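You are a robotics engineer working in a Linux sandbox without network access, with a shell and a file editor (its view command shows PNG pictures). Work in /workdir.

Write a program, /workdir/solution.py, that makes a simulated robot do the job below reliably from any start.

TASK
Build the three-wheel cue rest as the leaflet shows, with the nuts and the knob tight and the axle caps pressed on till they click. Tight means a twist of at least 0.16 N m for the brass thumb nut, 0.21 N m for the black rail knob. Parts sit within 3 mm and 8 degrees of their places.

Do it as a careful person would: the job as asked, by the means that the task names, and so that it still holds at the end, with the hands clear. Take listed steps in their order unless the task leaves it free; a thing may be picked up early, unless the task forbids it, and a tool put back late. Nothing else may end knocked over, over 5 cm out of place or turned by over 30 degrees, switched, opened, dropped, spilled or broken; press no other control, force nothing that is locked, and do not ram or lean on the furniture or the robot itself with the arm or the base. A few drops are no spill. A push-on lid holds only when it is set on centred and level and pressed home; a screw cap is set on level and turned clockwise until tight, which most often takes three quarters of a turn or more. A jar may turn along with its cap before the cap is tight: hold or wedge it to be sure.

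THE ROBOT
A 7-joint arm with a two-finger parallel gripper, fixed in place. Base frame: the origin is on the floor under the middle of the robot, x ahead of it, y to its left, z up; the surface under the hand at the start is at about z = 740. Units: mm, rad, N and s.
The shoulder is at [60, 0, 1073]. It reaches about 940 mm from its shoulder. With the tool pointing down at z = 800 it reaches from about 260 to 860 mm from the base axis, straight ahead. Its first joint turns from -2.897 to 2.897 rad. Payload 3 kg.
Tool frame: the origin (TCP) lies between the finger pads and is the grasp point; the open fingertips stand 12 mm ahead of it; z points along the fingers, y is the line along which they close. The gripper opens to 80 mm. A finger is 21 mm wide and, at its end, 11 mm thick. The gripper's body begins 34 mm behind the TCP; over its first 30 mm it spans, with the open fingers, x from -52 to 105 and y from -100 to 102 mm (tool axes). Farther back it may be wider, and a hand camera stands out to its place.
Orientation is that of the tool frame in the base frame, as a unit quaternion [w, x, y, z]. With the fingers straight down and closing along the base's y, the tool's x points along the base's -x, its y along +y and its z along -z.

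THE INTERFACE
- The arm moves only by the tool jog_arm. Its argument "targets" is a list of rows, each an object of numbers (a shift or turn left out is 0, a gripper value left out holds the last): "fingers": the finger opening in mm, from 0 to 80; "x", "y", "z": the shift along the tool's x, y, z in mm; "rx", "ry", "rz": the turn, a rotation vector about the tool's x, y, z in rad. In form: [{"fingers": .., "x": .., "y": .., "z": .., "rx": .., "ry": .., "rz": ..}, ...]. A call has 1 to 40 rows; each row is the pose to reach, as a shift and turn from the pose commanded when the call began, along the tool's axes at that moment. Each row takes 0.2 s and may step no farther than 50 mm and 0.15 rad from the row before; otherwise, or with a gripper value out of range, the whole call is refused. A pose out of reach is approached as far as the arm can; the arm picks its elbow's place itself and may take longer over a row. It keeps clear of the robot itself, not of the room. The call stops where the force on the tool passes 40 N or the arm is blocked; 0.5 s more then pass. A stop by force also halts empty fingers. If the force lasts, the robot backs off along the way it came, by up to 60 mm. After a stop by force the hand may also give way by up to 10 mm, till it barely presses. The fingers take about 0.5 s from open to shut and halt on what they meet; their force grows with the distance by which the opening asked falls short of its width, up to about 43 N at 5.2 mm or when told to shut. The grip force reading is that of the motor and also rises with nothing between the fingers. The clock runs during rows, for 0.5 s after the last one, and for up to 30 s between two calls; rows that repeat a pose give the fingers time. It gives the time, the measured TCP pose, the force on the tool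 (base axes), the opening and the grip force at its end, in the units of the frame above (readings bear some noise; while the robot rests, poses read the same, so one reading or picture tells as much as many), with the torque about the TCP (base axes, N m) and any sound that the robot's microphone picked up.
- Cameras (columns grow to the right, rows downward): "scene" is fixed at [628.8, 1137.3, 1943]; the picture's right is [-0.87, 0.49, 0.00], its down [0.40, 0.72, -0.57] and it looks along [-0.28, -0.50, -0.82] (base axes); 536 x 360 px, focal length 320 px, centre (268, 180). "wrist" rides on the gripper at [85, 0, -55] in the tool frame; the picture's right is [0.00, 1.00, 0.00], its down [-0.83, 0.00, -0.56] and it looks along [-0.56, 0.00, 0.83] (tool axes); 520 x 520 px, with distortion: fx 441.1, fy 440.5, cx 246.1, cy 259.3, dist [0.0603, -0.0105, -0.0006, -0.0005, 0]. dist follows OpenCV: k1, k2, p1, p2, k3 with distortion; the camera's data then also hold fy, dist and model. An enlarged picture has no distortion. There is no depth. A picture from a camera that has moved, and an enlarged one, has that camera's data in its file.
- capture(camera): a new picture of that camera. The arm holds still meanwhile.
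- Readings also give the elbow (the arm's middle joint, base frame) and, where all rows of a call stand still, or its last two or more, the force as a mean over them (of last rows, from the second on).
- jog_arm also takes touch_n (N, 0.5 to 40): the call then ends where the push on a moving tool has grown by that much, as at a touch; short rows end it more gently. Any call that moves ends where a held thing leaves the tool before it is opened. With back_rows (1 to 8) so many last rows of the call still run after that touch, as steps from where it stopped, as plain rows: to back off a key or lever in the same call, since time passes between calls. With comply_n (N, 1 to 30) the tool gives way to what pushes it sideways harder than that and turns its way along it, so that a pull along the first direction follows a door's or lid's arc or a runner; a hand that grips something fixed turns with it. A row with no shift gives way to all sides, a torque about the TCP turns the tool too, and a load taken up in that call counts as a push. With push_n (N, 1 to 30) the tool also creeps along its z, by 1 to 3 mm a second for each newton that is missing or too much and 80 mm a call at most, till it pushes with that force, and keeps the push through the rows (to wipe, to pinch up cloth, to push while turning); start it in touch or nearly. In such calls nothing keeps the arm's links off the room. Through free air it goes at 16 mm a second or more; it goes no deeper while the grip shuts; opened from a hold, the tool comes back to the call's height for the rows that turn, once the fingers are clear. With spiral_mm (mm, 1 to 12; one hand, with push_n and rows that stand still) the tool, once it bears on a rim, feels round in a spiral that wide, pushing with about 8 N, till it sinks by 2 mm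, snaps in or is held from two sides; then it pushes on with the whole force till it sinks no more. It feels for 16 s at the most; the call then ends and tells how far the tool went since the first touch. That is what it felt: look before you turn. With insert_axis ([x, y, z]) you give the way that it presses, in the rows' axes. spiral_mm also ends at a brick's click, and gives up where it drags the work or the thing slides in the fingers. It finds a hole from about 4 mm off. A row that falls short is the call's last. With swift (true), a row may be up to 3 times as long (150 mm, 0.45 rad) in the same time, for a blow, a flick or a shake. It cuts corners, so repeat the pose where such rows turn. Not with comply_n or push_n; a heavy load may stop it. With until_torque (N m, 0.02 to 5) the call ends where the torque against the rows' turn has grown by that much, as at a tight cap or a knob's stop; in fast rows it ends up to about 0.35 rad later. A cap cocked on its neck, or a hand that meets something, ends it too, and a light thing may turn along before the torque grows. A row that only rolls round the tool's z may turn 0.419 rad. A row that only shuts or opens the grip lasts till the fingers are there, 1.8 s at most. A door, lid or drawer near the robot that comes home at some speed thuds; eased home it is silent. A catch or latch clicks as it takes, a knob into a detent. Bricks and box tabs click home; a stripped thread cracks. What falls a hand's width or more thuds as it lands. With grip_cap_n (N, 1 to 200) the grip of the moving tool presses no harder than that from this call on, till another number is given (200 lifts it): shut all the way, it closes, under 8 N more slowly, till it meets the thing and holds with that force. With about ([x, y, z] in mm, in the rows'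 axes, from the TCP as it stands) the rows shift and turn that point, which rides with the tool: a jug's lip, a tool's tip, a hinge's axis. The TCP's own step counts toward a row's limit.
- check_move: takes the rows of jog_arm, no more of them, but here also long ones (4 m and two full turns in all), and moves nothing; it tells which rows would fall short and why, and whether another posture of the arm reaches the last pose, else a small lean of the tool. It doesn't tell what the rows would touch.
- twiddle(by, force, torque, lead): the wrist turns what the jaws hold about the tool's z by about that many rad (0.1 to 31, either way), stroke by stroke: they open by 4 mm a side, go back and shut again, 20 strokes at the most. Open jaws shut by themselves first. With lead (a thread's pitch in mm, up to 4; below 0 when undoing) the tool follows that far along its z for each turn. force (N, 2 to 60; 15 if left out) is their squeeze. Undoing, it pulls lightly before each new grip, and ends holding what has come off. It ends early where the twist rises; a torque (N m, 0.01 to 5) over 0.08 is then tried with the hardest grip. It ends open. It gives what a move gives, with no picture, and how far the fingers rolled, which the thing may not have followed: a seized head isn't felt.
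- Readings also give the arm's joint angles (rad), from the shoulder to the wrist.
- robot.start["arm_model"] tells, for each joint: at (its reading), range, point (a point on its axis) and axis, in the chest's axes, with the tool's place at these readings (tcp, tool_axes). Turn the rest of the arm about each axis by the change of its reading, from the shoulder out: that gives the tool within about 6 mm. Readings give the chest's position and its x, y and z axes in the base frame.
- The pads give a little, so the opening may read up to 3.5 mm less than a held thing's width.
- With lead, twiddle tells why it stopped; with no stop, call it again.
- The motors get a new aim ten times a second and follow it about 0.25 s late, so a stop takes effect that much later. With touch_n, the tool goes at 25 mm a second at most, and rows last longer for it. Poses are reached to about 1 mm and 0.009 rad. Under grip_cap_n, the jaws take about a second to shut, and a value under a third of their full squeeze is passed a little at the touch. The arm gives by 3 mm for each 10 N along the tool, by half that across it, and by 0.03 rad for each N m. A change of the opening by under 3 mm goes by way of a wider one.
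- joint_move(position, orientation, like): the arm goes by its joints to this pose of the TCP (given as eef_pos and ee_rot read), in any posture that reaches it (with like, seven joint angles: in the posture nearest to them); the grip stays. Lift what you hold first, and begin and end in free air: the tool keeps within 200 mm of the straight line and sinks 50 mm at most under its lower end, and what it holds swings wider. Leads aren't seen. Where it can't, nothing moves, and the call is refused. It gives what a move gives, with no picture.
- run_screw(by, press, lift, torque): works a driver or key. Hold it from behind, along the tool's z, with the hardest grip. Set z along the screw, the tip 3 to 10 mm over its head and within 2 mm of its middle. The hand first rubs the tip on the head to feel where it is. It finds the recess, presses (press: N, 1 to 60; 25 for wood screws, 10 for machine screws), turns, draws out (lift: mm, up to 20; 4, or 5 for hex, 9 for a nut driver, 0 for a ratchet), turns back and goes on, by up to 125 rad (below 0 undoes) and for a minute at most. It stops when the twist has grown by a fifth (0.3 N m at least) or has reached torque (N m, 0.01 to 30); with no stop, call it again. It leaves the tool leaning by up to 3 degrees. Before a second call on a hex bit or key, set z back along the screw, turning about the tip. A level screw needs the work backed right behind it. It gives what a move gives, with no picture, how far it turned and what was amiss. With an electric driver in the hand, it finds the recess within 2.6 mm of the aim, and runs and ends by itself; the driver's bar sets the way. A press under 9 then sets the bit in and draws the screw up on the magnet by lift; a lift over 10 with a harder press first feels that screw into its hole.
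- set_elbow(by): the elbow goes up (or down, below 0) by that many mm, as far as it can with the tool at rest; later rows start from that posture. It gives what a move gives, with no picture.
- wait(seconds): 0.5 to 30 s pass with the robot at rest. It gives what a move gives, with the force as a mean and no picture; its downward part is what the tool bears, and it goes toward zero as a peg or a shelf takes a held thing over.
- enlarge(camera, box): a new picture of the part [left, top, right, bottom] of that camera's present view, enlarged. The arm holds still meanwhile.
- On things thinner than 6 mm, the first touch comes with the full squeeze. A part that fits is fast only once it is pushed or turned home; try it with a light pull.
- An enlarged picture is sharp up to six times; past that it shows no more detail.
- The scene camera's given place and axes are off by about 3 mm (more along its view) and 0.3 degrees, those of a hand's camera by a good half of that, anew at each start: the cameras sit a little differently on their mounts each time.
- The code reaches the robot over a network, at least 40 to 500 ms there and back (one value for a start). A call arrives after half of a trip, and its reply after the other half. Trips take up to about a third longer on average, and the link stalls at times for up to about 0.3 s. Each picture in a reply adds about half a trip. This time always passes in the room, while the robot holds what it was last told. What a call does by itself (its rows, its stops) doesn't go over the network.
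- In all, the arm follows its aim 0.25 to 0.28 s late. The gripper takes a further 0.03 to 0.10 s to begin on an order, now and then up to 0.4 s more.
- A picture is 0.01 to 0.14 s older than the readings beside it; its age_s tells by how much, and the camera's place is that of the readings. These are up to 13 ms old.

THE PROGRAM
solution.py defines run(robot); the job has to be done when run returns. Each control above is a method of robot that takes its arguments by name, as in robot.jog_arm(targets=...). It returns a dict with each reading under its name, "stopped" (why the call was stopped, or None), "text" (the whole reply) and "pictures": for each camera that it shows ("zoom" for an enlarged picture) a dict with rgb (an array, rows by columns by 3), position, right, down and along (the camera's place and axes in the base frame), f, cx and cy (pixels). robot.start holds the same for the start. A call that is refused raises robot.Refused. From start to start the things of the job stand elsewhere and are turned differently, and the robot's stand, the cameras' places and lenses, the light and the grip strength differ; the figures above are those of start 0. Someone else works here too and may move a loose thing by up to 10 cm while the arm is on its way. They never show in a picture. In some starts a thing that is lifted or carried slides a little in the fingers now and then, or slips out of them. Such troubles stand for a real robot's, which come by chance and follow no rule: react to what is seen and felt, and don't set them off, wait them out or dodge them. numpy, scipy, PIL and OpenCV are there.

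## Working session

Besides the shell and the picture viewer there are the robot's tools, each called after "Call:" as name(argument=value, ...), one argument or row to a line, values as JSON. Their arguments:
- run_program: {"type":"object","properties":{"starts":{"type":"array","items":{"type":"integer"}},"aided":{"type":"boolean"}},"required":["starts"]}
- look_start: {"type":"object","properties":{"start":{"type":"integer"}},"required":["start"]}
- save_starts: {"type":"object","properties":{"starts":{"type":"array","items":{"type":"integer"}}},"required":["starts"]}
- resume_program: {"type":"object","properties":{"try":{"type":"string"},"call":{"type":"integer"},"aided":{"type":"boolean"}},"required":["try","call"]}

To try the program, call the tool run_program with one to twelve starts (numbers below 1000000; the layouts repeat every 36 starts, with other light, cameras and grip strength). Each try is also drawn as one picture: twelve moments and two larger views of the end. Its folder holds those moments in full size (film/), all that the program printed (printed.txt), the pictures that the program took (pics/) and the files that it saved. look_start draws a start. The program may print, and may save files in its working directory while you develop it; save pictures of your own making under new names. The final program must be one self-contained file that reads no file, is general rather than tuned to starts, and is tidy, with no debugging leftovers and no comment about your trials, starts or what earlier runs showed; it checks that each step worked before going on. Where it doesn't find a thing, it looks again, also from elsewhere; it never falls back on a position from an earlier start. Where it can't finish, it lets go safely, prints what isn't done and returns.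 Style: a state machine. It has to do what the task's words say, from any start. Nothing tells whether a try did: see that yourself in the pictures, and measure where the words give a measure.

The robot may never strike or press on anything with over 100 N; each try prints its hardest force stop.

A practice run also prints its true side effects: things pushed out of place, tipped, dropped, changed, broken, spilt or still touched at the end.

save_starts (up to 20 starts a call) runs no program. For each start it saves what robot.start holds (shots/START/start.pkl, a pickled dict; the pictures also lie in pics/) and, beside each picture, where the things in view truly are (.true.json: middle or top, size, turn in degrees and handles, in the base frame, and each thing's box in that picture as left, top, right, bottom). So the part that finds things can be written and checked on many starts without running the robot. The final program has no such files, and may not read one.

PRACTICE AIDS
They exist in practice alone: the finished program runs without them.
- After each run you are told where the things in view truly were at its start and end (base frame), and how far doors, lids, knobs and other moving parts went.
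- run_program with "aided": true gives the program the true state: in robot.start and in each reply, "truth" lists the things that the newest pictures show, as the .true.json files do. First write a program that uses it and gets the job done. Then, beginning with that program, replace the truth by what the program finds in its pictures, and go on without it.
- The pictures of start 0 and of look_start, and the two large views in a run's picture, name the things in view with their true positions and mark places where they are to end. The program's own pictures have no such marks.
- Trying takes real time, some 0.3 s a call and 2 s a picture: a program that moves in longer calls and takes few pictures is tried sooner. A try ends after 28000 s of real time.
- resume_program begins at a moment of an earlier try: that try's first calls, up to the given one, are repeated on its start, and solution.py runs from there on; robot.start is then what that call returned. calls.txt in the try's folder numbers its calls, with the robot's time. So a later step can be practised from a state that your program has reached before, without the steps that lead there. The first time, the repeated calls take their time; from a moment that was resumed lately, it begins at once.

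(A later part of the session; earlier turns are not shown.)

```bash
cd /workdir; cat src/80_builder*
```

```text
# ---------------------------------------------------------------- the job

SEEK_BEARINGS = (-0.8, -0.27, 0.27, 0.8, 1.25)
LOOK_ALIKES = {WASHER: (SPACER, CAP), SPACER: (WASHER, CAP), CAP: (WASHER, SPACER), KNOB: (CAP,), BAR: (KNOB,)}
STROKE_START, STROKE = 3.2, 4.9
SEEN = 0.22         # the least share of a part's edges that must be found
PATIENCE = 12       # the hitches that one step may have


class Hitch(Exception):
    """Something didn't go as it should."""


def expect(condition, trouble):
    if not condition:
        raise Hitch(trouble)


class Builder:
    """The job as a state machine: each state is a method that returns the next, or None at the end."""

    def __init__(self, robot):
        self.robot, self.arm = robot, Arm(robot)
        self.eyes = Eyes(robot, self.arm)
        self.steps, self.bench = leaflet_steps(), None
        self.step, self.part = self.steps[0], None
        self.held, self.width = None, 0.0       # the carried part's pose in the tool's frame, and its width
        self.seating = None                     # its pose on the seat, and how far above that it is let go
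        self.lost_at, self.searches = None, 0

    def work(self):
        state = self.find_frame
        while state:
            try:
                state = state()
            except (Hitch, self.robot.Refused) as hitch:
                print(f"{self.step.kind.name}: {hitch}")
                self.step.hitches += 1
                state = self.recover if self.step.hitches < PATIENCE else self.give_up

    # ---- moving and looking

    def load(self):
        points = [finger_points(0, 80)]
        if self.held is not None:
            points.append(apply(self.held, self.step.kind.shape.surface[::7]))
        return np.vstack(points)

    def way_to(self, goal, *then):
        """A way over everything to the goal, from which the arm can go on to the further poses, or None."""
        ways = islice(routes(self.bench.skyline, self.arm.aim, goal, self.load()), 3)
        return next((way for way in ways if self.arm.can_move(*way, *then)), None)

    def travel(self, *way):
        expect(self.arm.move(*way, rest=2), "the arm was stopped on its way")

    def go(self, goal, *then):
        way = self.way_to(goal, *then)
        if way:
            self.travel(*way)
        return bool(way)

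    def rise(self):
        """Straight up, till the hand and what it holds are above everything."""
        for _ in range(3):
            short = 6 - self.bench.skyline.room(apply(self.arm.aim, self.load()), 0)
            if short < 1 or self.arm.move(shifted(self.arm.aim, UP * short), rest=2):
                return
        raise Hitch("the hand doesn't come up")

    def let_go(self):
        self.held = None
        self.arm.fingers(self.width + RELEASE)
        self.rise()
        self.arm.fingers(80)

    def visit(self, target, away, yaw, pitch=0.0, unlike=()):
        """Brings the camera to where it shows the target."""
        self.arm.untwist()
        found = stations(self.bench, self.eyes, target, away, yaw, pitch, unlike)
        expect(any(self.go(T) for T in islice(found, 10)), "there is no place to look from")

    def hidden(self, but=None, frame=True):
        """A test for what the fingers, the carried part and the things on the frame hide."""
        things = self.bench.fitted(but) + [(FRAME, self.bench.frame)] * frame
        if self.held is not None:
            things.append((self.step.kind.shape, self.arm.pose @ self.held))
        return behind(things)

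    def holds_on(self):
        return self.width - 4 < self.arm.opening < self.width + 3

    def look_in_hand(self):
        kind, hidden = self.step.kind, behind([])
        view = self.eyes.close_up(apply(self.arm.pose, self.held[:3, 3]), kind.shape.radius + 10)
        self.held = in_hand(kind, view, self.held, hidden)
        seen = agreement(kind.shape, view.tool @ self.held, [view], hidden)[0]
        expect(self.holds_on() and seen > SEEN, "the part isn't in the hand as it should be")

    def look_at_seat(self):
        """Measures the frame, which has some play, and the arm under the seat anew. Gives the close view."""
        bench, step, kind = self.bench, self.step, self.step.kind
        middle = bench.seat(step)[:3, 3] + UP * kind.rise / 2
        views = [self.eyes.whole(), self.eyes.close_up(middle, kind.shape.radius + 20)]
        bench.frame = fit(FRAME, bench.frame, views, narrowing(2.0, 0.15), self.hidden(frame=False), level(bench.frame))
        if step.base:
            T = bench.frame @ step.base.fitted
            T = fit(ARM.shape, T, views, narrowing(1.5, 0.15), self.hidden(but=step.base), level(T))
            step.base.fitted = inverse(bench.frame) @ T
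        return views[1]

    def look_on_peg(self, views):
        """Measures the step's part on its peg. Gives its shift from the seat, or None if it isn't seen."""
        step, seat, hidden = self.step, self.bench.seat(self.step), self.hidden(but=self.step)
        T = on_peg(step.kind, views, seat, hidden)
        if agreement(step.kind.shape, T, views, hidden).mean() < SEEN:
            return None
        step.fitted = inverse(self.bench.frame) @ T
        return difference(seat, T)

    # ---- states: finding things

    def find_frame(self):
        arm, eyes = self.arm, self.eyes
        here = bearing(arm.pose[:3, 3] - SHOULDER)
        for angle in sorted(SEEK_BEARINGS, key=lambda angle: abs(angle - here)):
            target = SHOULDER * [1, 1, 0] + heading(angle) * (590 + 40 * (self.step.hitches % 3)) + UP * PLATE
            arm.untwist()
            arm.move(eyes.station(target, 500, angle, 0.12), rest=2)
            middle = grey_ring(eyes.whole())
            if middle is not None:
                arm.move(eyes.station(middle, 370, bearing(middle - SHOULDER), 0.2), rest=2)
                frame = frame_near(eyes.close_up(middle, 160), middle)
                if frame is not None:
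                    self.bench = Bench(frame, self.steps)
                    return self.survey
        raise Hitch("the frame isn't to be seen")

    def overview(self, yaw):
        views = []
        for y in (-300, 0, 300):
            self.visit(apply(self.bench.board, [15, y, 0]), 470, yaw, 0.25)
            views += self.eyes.quarters()
        return views

    def survey(self):
        """Calibrates the camera on the frame, and charts the board, the leaflet and the parts."""
        bench, eyes = self.bench, self.eyes
        wide, near, middle = self.overview(0.0), [], apply(bench.frame, [10, 0, 0])
        for yaw in (2.9, 1.2, -1.3):
            self.visit(middle, 290, yaw, 0.1, near)
            near.append(eyes.close_up(middle, 130))
        for spoke, yaw in zip(SPOKES, (-0.8, 0.8, 2.4)):
            self.visit(apply(bench.frame, 70 * heading(spoke)), 150, yaw)
            near.append(eyes.whole())
        eyes.refine_mount()
        bench.frame = calibrate(eyes.mount, FRAME, bench.frame, near + wide,
                                np.repeat(narrowing(4, 0.2), 2), level(bench.frame))
        expect(agreement(FRAME, bench.frame, near, reach=0.25).min() > SEEN, "the frame doesn't look as it should")
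        board = bench.frame @ inverse(FRAME_ON_BOARD)
        board = fit(SLAB, board, wide, narrowing(3, 0.3), prior=level(board))
        bench.lay_out(board, Chart(wide, board, [], (140, -400), (300, 400)).leaflet())
        bench.notice(wide)
        bench.charted = True
        return self.choose

    def choose(self):
        """Takes up the leaflet's next step, and the likeliest part for it."""
        self.step = next((step for step in self.steps if not step.done), self.step)
        kind = self.step.kind
        if self.step.done:
            return self.finish
        if self.step.fitted is not None:
            return self.check
        parts = [part for part in self.bench.loose if part.failures < 3
                 and (part.votes[kind] or not part.known and part.kind in LOOK_ALIKES.get(kind, ()))]
        if not parts or self.lost_at is not None:
            return self.search
        self.part = min(parts, key=lambda part: part.failures - 1.5 * min(part.votes[kind], 0.8)
                        + (part.kind is not kind) + distance(part.pose, self.arm.pose) / 2000)
        return self.inspect

    def search(self):
        """Looks again: round the place where a part went missing, or else all over the table."""
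        if self.lost_at is not None:
            place, self.lost_at = np.r_[self.lost_at[:2], BOARD], None
            for yaw in (0.0, 2.0):
                self.visit(place, 300, yaw, 0.25)
                self.bench.notice([self.eyes.whole()], place)
        else:
            self.searches += 1
            self.step.hitches += 1
            expect(self.step.hitches < PATIENCE, "the part isn't to be found")
            self.bench.notice(self.overview((0.0, 1.2, 2.8, -1.2)[self.searches % 4]))
            for part in self.bench.loose:
                part.failures, part.known = min(part.failures, 2), False
        return self.choose

    def inspect(self):
        """Measures the chosen part from two sides."""
        bench, part, views = self.bench, self.part, []
        part.views = []
        for yaw in np.array([-0.5, 1.1]) + 0.9 * part.failures:
            self.visit(part.pose[:3, 3], 180, yaw, 0.0, views)
            bench.notice([self.eyes.whole()], part.pose[:3, 3])
            if part not in bench.loose:
                return self.choose
            size = max(part.kind.shape.radius, self.step.kind.shape.radius)
            views.append(self.eyes.close_up(part.pose[:3, 3], size + 16))
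        hidden, wanted = self.hidden(), {step.kind for step in self.steps if step.fitted is None}
        kinds = wanted & {self.step.kind, part.kind, *LOOK_ALIKES.get(part.kind, ())}
        found = {kind: locate(kind, views, part.pose, hidden) for kind in kinds}
        scores = {kind: likeness(kind, T, views, hidden) for kind, T in found.items()}
        kind = max(scores, key=lambda kind: scores[kind] + 0.1 * np.log(kind.shape.radius))
        if scores[kind] < 0.26:
            part.failures += 1
            return self.choose
        bench.measured(part, kind, found[kind], views)
        return self.pick if kind is self.step.kind else self.choose

    # ---- states: handling a part

    def pick(self):
        arm, part, kind = self.arm, self.part, self.step.kind
        for grasp in islice(Planner(self.bench, self.step, part).grasps(), 12):
            if way := self.way_to(shifted(grasp.tool, -50 * grasp.approach), grasp.tool):
                break
        else:
            return self.drag
        arm.fingers(grasp.opening)
        self.travel(*way)
        view, hidden = self.eyes.close_up(part.pose[:3, 3], kind.shape.radius + 8), self.hidden()
        T = fit(kind.shape, part.pose, [view], narrowing(0.6), hidden, anchor(part.pose, np.eye(3), [0.4] * 3 + [0.03] * 3))
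        expect(agreement(kind.shape, T, [view], hidden)[0] > 0.7 * SEEN, "the part isn't where it was")
        part.tried.append(grasp.tool[:3, :3])
        if arm.move(grasp.tool, step=5, touch_n=5):
            arm.settle(grasp.tool, 0.8)
        expect(distance(arm.pose, grasp.tool) < 2.5, "the fingers met something")
        held = inverse(arm.pose) @ part.pose
        arm.grip(grasp.width)
        self.width = grasp.width
        expect(self.holds_on(), "the fingers missed the part")
        held[1, 3] = grasp.held[1, 3]
        expect(arm.move(shifted(arm.aim, -12 * grasp.approach), step=4, rest=0, touch_n=12), "the part doesn't come up")
        self.held = kind.upright(held, -UP)
        self.bench.loose.remove(part)
        self.travel(shifted(arm.aim, -25 * grasp.approach))
        self.look_in_hand()
        return self.carry

    def drag(self):
        """Draws a part that the fingers can't get round to a handier place, under the shut fingertips."""
        arm, part = self.arm, self.part
        for poses in islice(Planner(self.bench, self.step, part).drags(), 10):
            if way := self.way_to(shifted(poses[0], UP * 20), poses[0], poses[-1]):
                break
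        else:
            part.failures += 1
            raise Hitch("the fingers can't get at the part")
        arm.fingers(0)
        self.travel(*way)
        arm.move(shifted(poses[0], UP * -4), step=2.5, touch_n=3)
        start = arm.pose
        arm.follow([shifted(start, (P - poses[0])[:3, 3]) for P in poses[:1] * 3 + poses + poses[-1:]], push_n=6)
        part.pose, part.views = shifted(part.pose, (arm.pose - start)[:3, 3] * [1, 1, 0]), []
        self.rise()
        arm.fingers(80)
        self.step.hitches += 1
        return self.inspect

    def carry(self):
        """Takes the part to above its peg, if it can be mounted as it is held."""
        self.arm.untwist()
        planner = Planner(self.bench, self.step, None)
        if planner.is_square(self.held, self.width):
            for seat, gap in islice(planner.seatings(self.held, self.width), 8):
                S = seat @ inverse(self.held)
                if self.go(shifted(S, UP * (self.step.kind.rise + 14)), S):
                    self.seating = inverse(self.bench.seat(self.step)) @ seat, gap
                    return self.insert
        return self.lay_down

    def lay_down(self):
        """Sets the part down, as upright as may be, where it is easy to take."""
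        arm, part = self.arm, self.part
        layings = Planner(self.bench, self.step, None).layings(self.held, self.width, arm.pose[:3, 3])
        expect(any(self.go(shifted(L, UP * 20), L) for L in islice(layings, 10)), "there is no place to set it down")
        arm.move(shifted(arm.aim, UP * -30), step=3, touch_n=3)
        part.pose, part.views, part.tried = arm.pose @ self.held, [], []
        self.bench.loose.append(part)
        self.let_go()
        self.step.hitches += 1
        return self.inspect

    def height(self):
        """How far the carried part is above its seat."""
        return (self.arm.pose @ self.held - self.bench.seat(self.step))[2, 3]

    def over_seat(self, height):
        return shifted(self.bench.seat(self.step) @ self.seating[0] @ inverse(self.held), UP * height)

    def insert(self):
        """Lowers the part over its peg, till it stands on its seat, its thread or its catch."""
        arm, kind, gap = self.arm, self.step.kind, self.seating[1]
        stand = kind.thread.run if kind.thread else gap
        for attempt in range(3):
            arm.sounds.clear()
            self.look_at_seat()
            self.travel(self.over_seat(kind.rise + 4))
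            self.look_in_hand()
            if lean_in_hand(self.held) > kind.lean + 0.05:
                return self.lay_down
            self.travel(self.over_seat(kind.rise + 2.5))
            arm.settle(self.over_seat(kind.rise + 2.5), 0.45)
            arm.move(shifted(arm.aim, UP * (gap - kind.rise - 3.5)), step=2.5, touch_n=4)
            if kind is CAP:
                self.step.fast = self.press()
            elif self.height() > stand + 1.5:
                arm.move(shifted(arm.aim, UP * (stand - 1 - self.height())), step=2.5, touch_n=9)
                if attempt and self.height() > kind.rise - 2:
                    arm.send([{"z": 0}] * 5, push_n=5, spiral_mm=3)
            expect(self.holds_on(), "the part has left the hand")
            if self.step.fast if kind is CAP else self.height() < kind.rise - 2:
                self.step.fitted = inverse(self.bench.frame) @ arm.pose @ self.held
                if kind.thread:
                    self.held = None
                    return self.screw
                self.let_go()
                return self.check
            self.travel(shifted(arm.aim, UP * (kind.rise + 14 - self.height())))
        raise Hitch("the part doesn't go onto its peg")

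    def press(self):
        """Presses a cap home; true once it has clicked."""
        arm = self.arm
        for force in (5, 8, 12):
            if not arm.sounds or self.height() > 1.5:
                arm.send([{"z": 0}] * 8, push_n=force)
        return self.height() < 1.5 and arm.sounds[-1:] in (["snap"], ["click"])

    def wind_back(self, yaw):
        """Opens, and turns the upright hand round the nut or knob to this yaw."""
        arm, step = self.arm, self.step
        arm.fingers(self.width + RELEASE)
        if slant(-arm.aim[:3, 2]) > 0.03:
            self.travel(self.round_nut(posture(arm.aim)[0]))
        arm.roll(posture(arm.aim)[0] - yaw)

    def round_nut(self, yaw):
        hold, middle = self.step.kind.holds[0], self.bench.seat(self.step)[:3, 3]
        middle[2] = apply(self.bench.frame @ self.step.fitted, hold.middle)[2] + FINGER_TIP - hold.depth
        return pose(tool_axes(yaw + bearing(middle - SHOULDER)), middle)

    def grip_nut(self):
        arm = self.arm
        expect(arm.move(self.round_nut(posture(arm.aim)[0]), step=4, touch_n=8), "the fingers met something")
        arm.grip(self.width)
        expect(self.holds_on(), "the fingers missed the part")

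    def screw(self):
        """Runs a nut or knob down its stud, stroke by stroke, till it bears on its seat."""
        arm, step, thread = self.arm, self.step, self.step.kind.thread
        bears = False
        for stroke in range(20):
            self.wind_back(STROKE_START)
            if bears or stroke % 3 == 0:
                off = self.look_on_peg([self.look_at_seat()])
                expect(off is not None, "it isn't on its stud")
                if bears and off[2] < 0.8:
                    return self.tighten
            self.grip_nut()
            height = (self.bench.frame @ step.fitted - self.bench.seat(step))[2, 3]
            if height > thread.run - 1.2:
                arm.send([{"z": 0}] * 4, push_n=5)
            yaw = posture(arm.pose)[0]
            arm.roll(STROKE, lead=thread.pitch, until_torque=0.08)
            bears = "torque" in arm.stop
            sunk = thread.pitch * (yaw - posture(arm.pose)[0]) / (2 * np.pi)
            step.fitted = shifted(step.fitted, -UP * min(sunk, height))
        raise Hitch("it doesn't run down its stud")

    def tighten(self):
        """Twists it tight, then proves from a fresh grip that it stands more than the twist asked for."""
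        twist, proof = self.step.kind.thread.torques
        for _ in range(3):
            for torque, angle in ((twist, 1.2), (proof, 0.3)):
                self.wind_back(1.6)
                self.look_at_seat()
                self.grip_nut()
                self.arm.roll(angle, step=0.05, until_torque=torque)
            if "torque" in self.arm.stop:
                self.step.fast = True
                self.let_go()
                return self.check
        raise Hitch("it doesn't get tight")

    def check(self):
        """Looks whether the step's part sits in its place, and sees to it if it doesn't."""
        bench, step, kind, views = self.bench, self.step, self.step.kind, []
        for more in (0.0, 1.5, -1.5):
            self.visit(bench.seat(step)[:3, 3], 160, np.clip(posture(self.arm.aim)[0], -0.5, 2.0) + more, 0.0, views)
            views.append(self.look_at_seat())
            off = self.look_on_peg(views)
            if off is not None and np.linalg.norm(off[:3]) < 1.6 and np.linalg.norm(off[3:]) < 0.08 and step.fast:
                step.done = True
                return self.choose
        expect(step.hitches < PATIENCE, "it doesn't sit in its place")
        step.hitches += 1
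        if off is None:
            step.fitted, self.lost_at = None, bench.seat(step)[:3, 3]
            return self.search
        if kind.thread:
            self.width = kind.holds[0].width
            self.arm.fingers(self.width + RELEASE)
            expect(self.go(shifted(self.round_nut(EASY_YAW), UP * 25)), "it is out of reach")
            self.grip_nut()
            return self.screw
        self.part = Part(kind, bench.frame @ step.fitted)
        bench.loose.append(self.part)
        bench.measured(self.part, kind, self.part.pose, views)
        step.fitted = None
        return self.pick

    # ---- states: ending and mending

    def recover(self):
        """Gets the hand free and empty after a hitch."""
        arm = self.arm
        if self.bench is None or not self.bench.charted:
            return self.find_frame
        arm.wait()
        if self.held is not None and self.holds_on():
            self.rise()
            return self.lay_down
        dropped = self.held is not None
        self.width = min(arm.opening, 80 - RELEASE)
        self.let_go()
        if dropped:
            self.lost_at = arm.pose[:3, 3]
            if np.linalg.norm((self.lost_at - self.bench.seat(self.step)[:3, 3])[:2]) < 45:
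                return self.check
        return self.choose

    def give_up(self):
        """Lets go safely and tells what isn't done."""
        left = Counter(step.kind.name for step in self.steps if not step.done)
        print("Not done:", ", ".join(f"{count} x {name}" for name, count in left.items()))
        try:
            if self.held is not None and self.holds_on():
                self.lay_down()
            elif self.bench:
                self.width = min(self.arm.opening, 80 - RELEASE)
                self.let_go()
        except (Hitch, self.robot.Refused) as hitch:
            print("The hand isn't clear:", hitch)

    def finish(self):
        """Takes the hand well away from the finished cue rest."""
        self.visit(self.bench.frame[:3, 3], 330, 0.0)
        print("The cue rest is built.")


def run(robot):
    Builder(robot).work()
```

```bash
cd /workdir; cat src/10_geometry.py src/20_shapes.py src/25_models.py
```

```text
import heapq
import re
from collections import Counter, namedtuple
from contextlib import suppress
from functools import cache, cached_property
from itertools import islice, product, takewhile

import cv2
import numpy as np
from numpy.lib.stride_tricks import sliding_window_view
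from scipy.linalg import block_diag
from scipy.spatial.transform import Rotation

UP = np.array([0.0, 0.0, 1.0])
FREE = 1e6


# ---------------------------------------------------------------- geometry

def unit(v):
    v = np.asarray(v, float)
    return v / np.maximum(np.linalg.norm(v, axis=-1, keepdims=True), 1e-12)


def grid(*axes):
    return np.stack(np.meshgrid(*axes, indexing="ij"), -1).reshape(-1, len(axes))


def turn(vector):
    return Rotation.from_rotvec(vector).as_matrix()


def turn_vector(R):
    return Rotation.from_matrix(R).as_rotvec()


def turn_between(a, b):
    """The smallest rotation that takes the unit vector a to b."""
    axis = np.cross(a, b)
    if np.linalg.norm(axis) < 1e-9:
        axis = np.cross(a, [1.0, 0.0, 0.0] if abs(a[0]) < 0.9 else [0.0, 1.0, 0.0])
    return turn(unit(axis) * np.arccos(np.clip(np.dot(a, b), -1, 1)))


def pose(R=None, p=(0, 0, 0)):
    T = np.eye(4)
    if R is not None:
        T[:3, :3] = R
    T[:3, 3] = p
    return T


def inverse(T):
    return pose(T[:3, :3].T, -T[:3, :3].T @ T[:3, 3])


def apply(T, points):
    return np.asarray(points, float) @ T[:3, :3].T + T[:3, 3]


def shifted(T, by):
    return pose(T[:3, :3], T[:3, 3] + by)


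def nudged(T, step):
    """T after a shift and a turn (six numbers) along its own axes."""
    return T @ pose(turn(step[3:6]), step[:3])


def difference(A, B):
    """The shift and turn that take A to B, along the axes of A."""
    D = inverse(A) @ B
    return np.r_[D[:3, 3], turn_vector(D[:3, :3])]


def distance(A, B):
    return float(np.linalg.norm(A[:3, 3] - B[:3, 3]))


def wrap(angle, low=-np.pi):
    return (angle - low) % (2 * np.pi) + low


def heading(angle):
    return np.array([np.cos(angle), np.sin(angle), 0.0])


def bearing(v):
    return float(np.arctan2(v[1], v[0]))


def slant(axis):
    """The angle between an axis and the vertical."""
    return float(np.arccos(np.clip(axis[2], -1, 1)))


def ramp(value, low, high):
    return np.clip((value - low) / (high - low), 0, 1)


# ---------------------------------------------------------------- shapes
# A shape is a list of bodies. A body tells which points lie inside it and where an
# eye at a given place sees its edges, as rows of: point, direction, slack (mm).

def straight_edge(a, b, gap, slack=0.0):
    a, b = np.asarray(a, float), np.asarray(b, float)
    count = max(2, int(np.linalg.norm(b - a) / gap))
    s = (np.arange(count)[:, None] + 0.5) / count
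    return np.c_[a + (b - a) * s, np.tile(unit(b - a), (count, 1)), np.full(count, slack)]


def round_edge(radius, centre, gap, slack=0.0, arc=(0.0, 2 * np.pi)):
    count = max(3, int(radius * (arc[1] - arc[0]) / gap))
    a = arc[0] + (arc[1] - arc[0]) * (np.arange(count) + 0.5) / count
    out = np.c_[np.cos(a), np.sin(a), 0 * a]
    return np.c_[out * radius + centre, np.cross(UP, out), np.full(count, slack)]


class Turned:
    """A body of revolution about z. Profile and bore are lists of (radius, z), bottom up;
    rings are its visible circles (radius, z, slack), walls its sides (radius, z, z, slack)."""

    def __init__(self, profile, rings, walls=(), bore=(), at=(0, 0, 0), gap=1.2):
        self.profile, self.bore = np.array(profile, float), np.array(bore, float)
        self.walls, self.at, self.gap = walls, np.array(at, float), gap
        self.rings = np.vstack([round_edge(r, self.at + UP * z, gap, slack) for r, z, slack in rings])

    def inside(self, points, skin):
        q = points - self.at
        r, z = np.hypot(q[..., 0], q[..., 1]), q[..., 2]
        within = (z > self.profile[0, 1] + skin) & (z < self.profile[-1, 1] - skin)
        within &= r < np.interp(z, self.profile[:, 1], self.profile[:, 0]) - skin
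        if len(self.bore):
            within &= r > np.interp(z, self.bore[:, 1], self.bore[:, 0]) + skin
        return within

    def edges(self, eye):
        found = [self.rings]
        to_eye = eye - self.at
        away = np.hypot(to_eye[0], to_eye[1])
        for r, low, high, slack in self.walls:
            if away > 3 * r:
                for side in (-1, 1):
                    foot = self.at + r * heading(bearing(to_eye) + side * np.arccos(r / away))
                    found.append(straight_edge(foot + UP * low, foot + UP * high, self.gap * 0.7, slack))
        return np.vstack(found)

    def surface(self):
        lines = [np.linspace(a, b, 2 + int(np.linalg.norm(b - a) / 1.5))
                 for a, b in zip(self.profile, self.profile[1:])]
        lines += [np.c_[np.linspace(1, r, int(r)), np.full(int(r), z)] for r, z in self.profile[[0, -1]]]
        points = np.vstack([round_edge(r, self.at + UP * z, 1.5)[:, :3] for r, z in np.vstack(lines)])
        return points[self.inside(points, -0.05)]


class Block:
    """A box with upright holes, each given as (x, half length, half width, corner radius)."""

    def __init__(self, size, at=(0, 0, 0), holes=(), gap=2.5, slack=0.1, feet=True, yaw=0.0):
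        self.half, self.place, self.holes = np.array(size) / 2, pose(turn(UP * yaw), at), holes
        corners = grid((-1, 1), (-1, 1), (-1, 1))
        lines = [straight_edge(a * self.half, b * self.half, gap, slack)
                 for a in corners for b in corners if (b - a).sum() == 2 and (b >= a).all() and (feet or b[2] > 0)]
        for x, length, width, r in holes:
            for z in (-self.half[2], self.half[2]):
                for k, (sx, sy) in enumerate(((1, 1), (-1, 1), (-1, -1), (1, -1))):
                    centre = [x + sx * (length - r), sy * (width - r), z]
                    lines.append(round_edge(r, centre, gap / 2, slack, (k * np.pi / 2, (k + 1) * np.pi / 2)))
                for y in (-width, width) if length > r else ():
                    lines.append(straight_edge([x - length + r, y, z], [x + length - r, y, z], gap / 2, slack))
        lines = np.vstack(lines)
        self.lines = np.c_[apply(self.place, lines[:, :3]), lines[:, 3:6] @ self.place[:3, :3].T, lines[:, 6]]

    def inside(self, points, skin):
        q = apply(inverse(self.place), points)
        within = (np.abs(q) < self.half - skin).all(-1)
        for x, length, width, r in self.holes:
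            within &= np.hypot(np.maximum(np.abs(q[..., 0] - x) - length + r, 0),
                               np.maximum(np.abs(q[..., 1]) - width + r, 0)) > r + skin
        return within

    def edges(self, eye):
        return self.lines

    def surface(self):
        points = grid(*[np.linspace(-h, h, 2 + int(2 * h / 1.5)) for h in self.half])
        points = apply(self.place, points[(np.abs(points) > self.half - 1e-6).any(1)])
        return points[self.inside(points, -0.05)]


class Shape:
    STEPS = np.array([0.5, 1, 1.6, 2.4, 3.4, 4.6, 6, 8, 10, 13, 16, 20, 25, 31, 38])[:, None, None]

    def __init__(self, *bodies):
        self.bodies = bodies

    @cached_property
    def surface(self):
        return np.vstack([b.surface() for b in self.bodies])

    @cached_property
    def radius(self):
        return np.linalg.norm(self.surface, axis=1).max()

    def inside(self, points, skin=0.0):
        return np.any([b.inside(points, skin) for b in self.bodies], axis=0)

    def edges(self, eye):
        """The edge rows that the shape itself doesn't hide from the eye."""
        rows = np.vstack([b.edges(eye) for b in self.bodies])
        sight = rows[:, :3] + unit(eye - rows[:, :3]) * self.STEPS
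        return rows[~self.inside(sight, 0.1).any(0)]


# ---------------------------------------------------------------- the kit

TABLE, BOARD, POSTS, PLATE = 740.0, 749.0, 757.0, 761.0     # heights of the tops
SPOKES = (np.pi, np.pi / 3, -np.pi / 3)
STUD_RADIUS, STUD_LENGTH = 80.0, 23.0
RAIL = np.array([111.0, 0.0, 14.1])                         # the foot of the rail stud
SLOT_X, AXLE_X, AXLE_LENGTH = 21.8, -29.1, 25.0             # along a slide arm


def peg(radius, height, tip, bevel, at):
    return Turned([(radius, 0), (radius, height - bevel), (tip, height)], [(tip, height, 0.05)],
                  [(radius, 1, height - bevel, 0.1)], at=at, gap=1.0)


def holed(radius, z, bevel):
    """The two circles of a hole's bevelled mouth in a face at z."""
    return [(radius + bevel, z, 0.0), (radius, z - np.sign(z) * bevel, 0.0)]


def both_faces(rings):
    return rings + [(r, -z, slack) for r, z, slack in rings]


def bevelled_bore(radius, half, bevel):
    return [(radius + bevel, -half), (radius, bevel - half), (radius, half - bevel), (radius + bevel, half)]


def hand_nut(radius, flute, collar, shoulder, half, bore):
    """A fluted head on a round collar, with a threaded bore."""
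    mean = radius - flute
    rings = [(mean - 0.5, half, flute), (mean, half - 0.7, flute), (mean, shoulder, flute), (collar, 0.1 - half, 0.15)]
    return Shape(Turned([(collar, -half), (collar, shoulder), (mean, shoulder), (mean, half - 0.7), (mean - 0.5, half)],
                        rings + both_faces(holed(bore, half, 0.5)),
                        [(radius - flute / 3, shoulder, half - 0.7, flute * 0.7), (collar, -half, shoulder, 0.05)],
                        bevelled_bore(bore, half, 0.5)))


def cue_rest_frame():
    """Its origin is the middle of the plate's top; x points to the rail block."""
    plate = Turned([(99.8, -12), (99.8, -1), (99, 0)], [(98.9, 0, 0.3), (99.6, -1, 0.3), (26.6, 0, 0.2)],
                   bore=[(26.2, -12), (26.2, -1), (26.6, 0)], gap=4)
    block = Block((32.1, 109.5, 26), (RAIL[0], 0, RAIL[2] - 13), slack=0.25, feet=False)
    studs = [peg(2.95, STUD_LENGTH, 1.96, 1, STUD_RADIUS * heading(a)) for a in SPOKES]
    pins = [peg(3.05, 7.5, 1.6, 1.3, RAIL + [0, y, 0]) for y in (-38, 38)]
    ribs = [Block((36, 3.8, 4), turn(UP * a) @ [76, y, 2], slack=0.35, gap=3, feet=False, yaw=a)
            for a in SPOKES for y in (-12.6, 12.6)]
    return Shape(plate, block, peg(3.95, STUD_LENGTH, 2.9, 1, RAIL), *studs, *pins, *ribs)


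FRAME = cue_rest_frame()

# The board's origin is the middle of its top; it has the frame's axes.
BOARD_SIZE = np.array([280, 700])
FRAME_ON_BOARD = pose(None, (-21.6, 0, PLATE - BOARD))
SLAB = Shape(Block((*BOARD_SIZE, 9), (0, 0, -4.5), gap=6, slack=0.3, feet=False))
POST_PLACES = np.array([(x, 160, 0) for x in (-87, -27, 33)])
FITTINGS = Shape(*[peg(7, POSTS - BOARD, 6.9, 0.1, at) for at in POST_PLACES],
                 *[peg(7, 11, 6.9, 0.1, (-98, y, 0)) for y in (-76.5, 76.5)],
                 *[Block((33, 16, 16), (88.5, y, 8)) for y in (-63, 63)], Block((14, 50, 16), (112, 0, 8)))
TABLE_FRONT = -183
LABEL = np.array([(-136, 227), (-123, 337)])

# The leaflet's origin is the middle of its foot; it leans back along x.
LEAFLET_WIDTH, LEAFLET_DEPTH, LEAFLET_HEIGHT = 420, 134, 265


# A hold: the pads close round an `axis`, or along a `normal` across it, on faces `width` apart. They may
# bear on the points of `patch`, at best on `full` of them. The fingertips pass the `middle` by `depth`.
Hold = namedtuple("Hold", "middle axis normal width depth patch full cost")
X, Y = np.eye(3)[:2]


def round_hold(z, half, width, depth, x=0, cost=0.0):
    return [Hold((x, 0, z), UP, None, width, depth, grid([x], [0], z + np.linspace(-half, half, 21)), 21, cost)]


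def flat_holds(length, normal, width, height, depth, places):
    along, across = grid(np.arange(0.5 - length / 2, length / 2), np.arange(0.5 - height / 2, height / 2)).T
    patch = np.outer(along, X) + np.outer(across, np.cross(X, normal))
    return [Hold((x, 0, 0), X, normal, width, depth, patch, 190, cost) for x, cost in places]


class Kind:
    """A kind of part. `rise`: how far above its seat it meets its peg. `drop`: how far above its seat
    it may be let go. `lean`: how far it may lean in the hand. `turns`: how it may be turned on its
    seat. `thread`: the pitch, the run from the first turn to the seat, and the torques to try for."""

    def __init__(self, name, shape, holds, rise, drop=0.0, lean=0.3, turns=24, two_sided=False, thread=None):
        self.name, self.shape, self.holds = name, shape, holds
        self.rise, self.drop, self.lean, self.turns = rise, drop, lean, turns
        self.two_sided, self.thread, self.long = two_sided, thread, turns <= 2

    def upright(self, T, up=UP):
        """The same pose, with a two-sided part's axis on the side of `up`."""
        return T @ pose(turn(X * np.pi)) if self.two_sided and T[:3, 2] @ up < 0 else T

    def bottom(self, T):
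        return float(apply(T, self.shape.surface)[:, 2].min())


Thread = namedtuple("Thread", "pitch run torques")

ARM = Kind("slide arm",
           Shape(Block((79.8, 19.7, 10), holes=[(SLOT_X, 5.8, 3.7, 2.6)]),
                 peg(3.97, AXLE_LENGTH, 2.8, 1.2, (AXLE_X, 0, 5))),
           flat_holds(80, Y, 20, 10, 3.0, ((-15, 0), (-28, 0.6), (4, 0.8), (24, 1.4)))
           + round_hold(21, 8, 8, 5.0, x=AXLE_X, cost=2.5),
           rise=23, drop=3.0, turns=1)
BAR = Kind("clamp bar",
           Shape(Block((99.7, 21.8, 10), holes=[(x, r, r, r) for x, r in ((-38, 3.85), (0, 4.85), (38, 3.85))])),
           flat_holds(100, Y, 22, 10, 3.0, ((0, 0), (-18, 0.6), (18, 0.6), (-36, 2), (36, 2)))
           + flat_holds(100, UP, 10, 22, -3.0, ((0, 1),)),
           rise=23, drop=1.5, turns=2, two_sided=True)
WASHER = Kind("washer",
              Shape(Turned([(9.95, -1), (9.95, 1)], both_faces([(9.85, 0.95, 0.1)] + holed(3.4, 1, 0.3)),
                           bore=bevelled_bore(3.4, 1, 0.3))),
              round_hold(0, 1, 20, 2.8), rise=13, drop=5.0, two_sided=True)
SPACER = Kind("spacer",
              Shape(Turned([(7.5, -4), (7.5, 4)], both_faces([(7.35, 3.95, 0.1)] + holed(4.4, 4, 0.5)),
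                           [(7.5, -3.7, 3.7, 0.0)], bevelled_bore(4.4, 4, 0.5), gap=1.0)),
              round_hold(0, 4, 15, 2.4), rise=25, drop=3.0, two_sided=True)
WHEEL = Kind("wheel",
             Shape(Turned([(11.5, -5), (13, -3.5), (13, 3.5), (11.5, 5)],
                          both_faces([(13, 3.5, 0.0), (11.5, 5, 0.0), (8.5, 5, 0.05)] + holed(4.4, 5, 0.6)),
                          [(13, -3.5, 3.5, 0.0)], bevelled_bore(4.4, 5, 0.6))),
             round_hold(0, 3.5, 26, 3.3), rise=17, drop=3.0, two_sided=True)
CAP = Kind("axle cap",
           Shape(Turned([(7.5, -5.5), (7.5, 4), (6.8, 4.8), (2, 5.5)],
                        [(7.4, -5.45, 0.1), (6.8, 4.8, 0.1), (4.2, -5.5, 0.2)], [(7.5, -5.3, 4, 0.0)],
                        [(4.2, -5.5), (4.2, 2), (-1, 2.1)], gap=0.8)),
           round_hold(-0.7, 4.7, 15, 2.0), rise=7, lean=0.1)
NUT = Kind("thumb nut", hand_nut(13.0, 0.3, 8.05, -1.2, 7.5, 3.4), round_hold(3.1, 4.2, 26, 6.5),
           rise=11, lean=0.15, thread=Thread(1.0, 5.5, (0.24, 0.20)))
KNOB = Kind("rail knob", hand_nut(17.0, 0.8, 8.9, -2.3, 9.5, 4.4), round_hold(3.6, 5.8, 34, 6.5),
            rise=13, lean=0.15, thread=Thread(1.25, 8.0, (0.30, 0.26)))


class Step:
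    """One part of the leaflet and its seat: on the frame, or on the part of an earlier step."""

    def __init__(self, kind, seat, base=None):
        self.kind, self.seat, self.base = kind, seat, base
        self.fitted = None      # the part's pose on the frame, once it is there
        self.fast = kind is not CAP and not kind.thread
        self.done, self.hitches = False, 0


def leaflet_steps():
    spokes = [pose(turn(UP * a), STUD_RADIUS * heading(a)) for a in SPOKES]
    arms = [Step(ARM, spoke @ pose(None, (-SLOT_X, 0, 5))) for spoke in spokes]
    on_studs = [Step(kind, shifted(spoke, UP * z)) for kind, z in ((WASHER, 11), (NUT, 19.5)) for spoke in spokes]
    on_axles = [Step(kind, pose(None, (AXLE_X, 0, z)), arm)
                for kind, z in ((SPACER, 9), (WHEEL, 18), (CAP, 29.2)) for arm in arms]
    on_rail = [Step(kind, pose(turn(UP * np.pi / 2), RAIL + UP * z)) for kind, z in ((BAR, 5), (KNOB, 19.5))]
    return arms + on_studs + on_axles + on_rail
```

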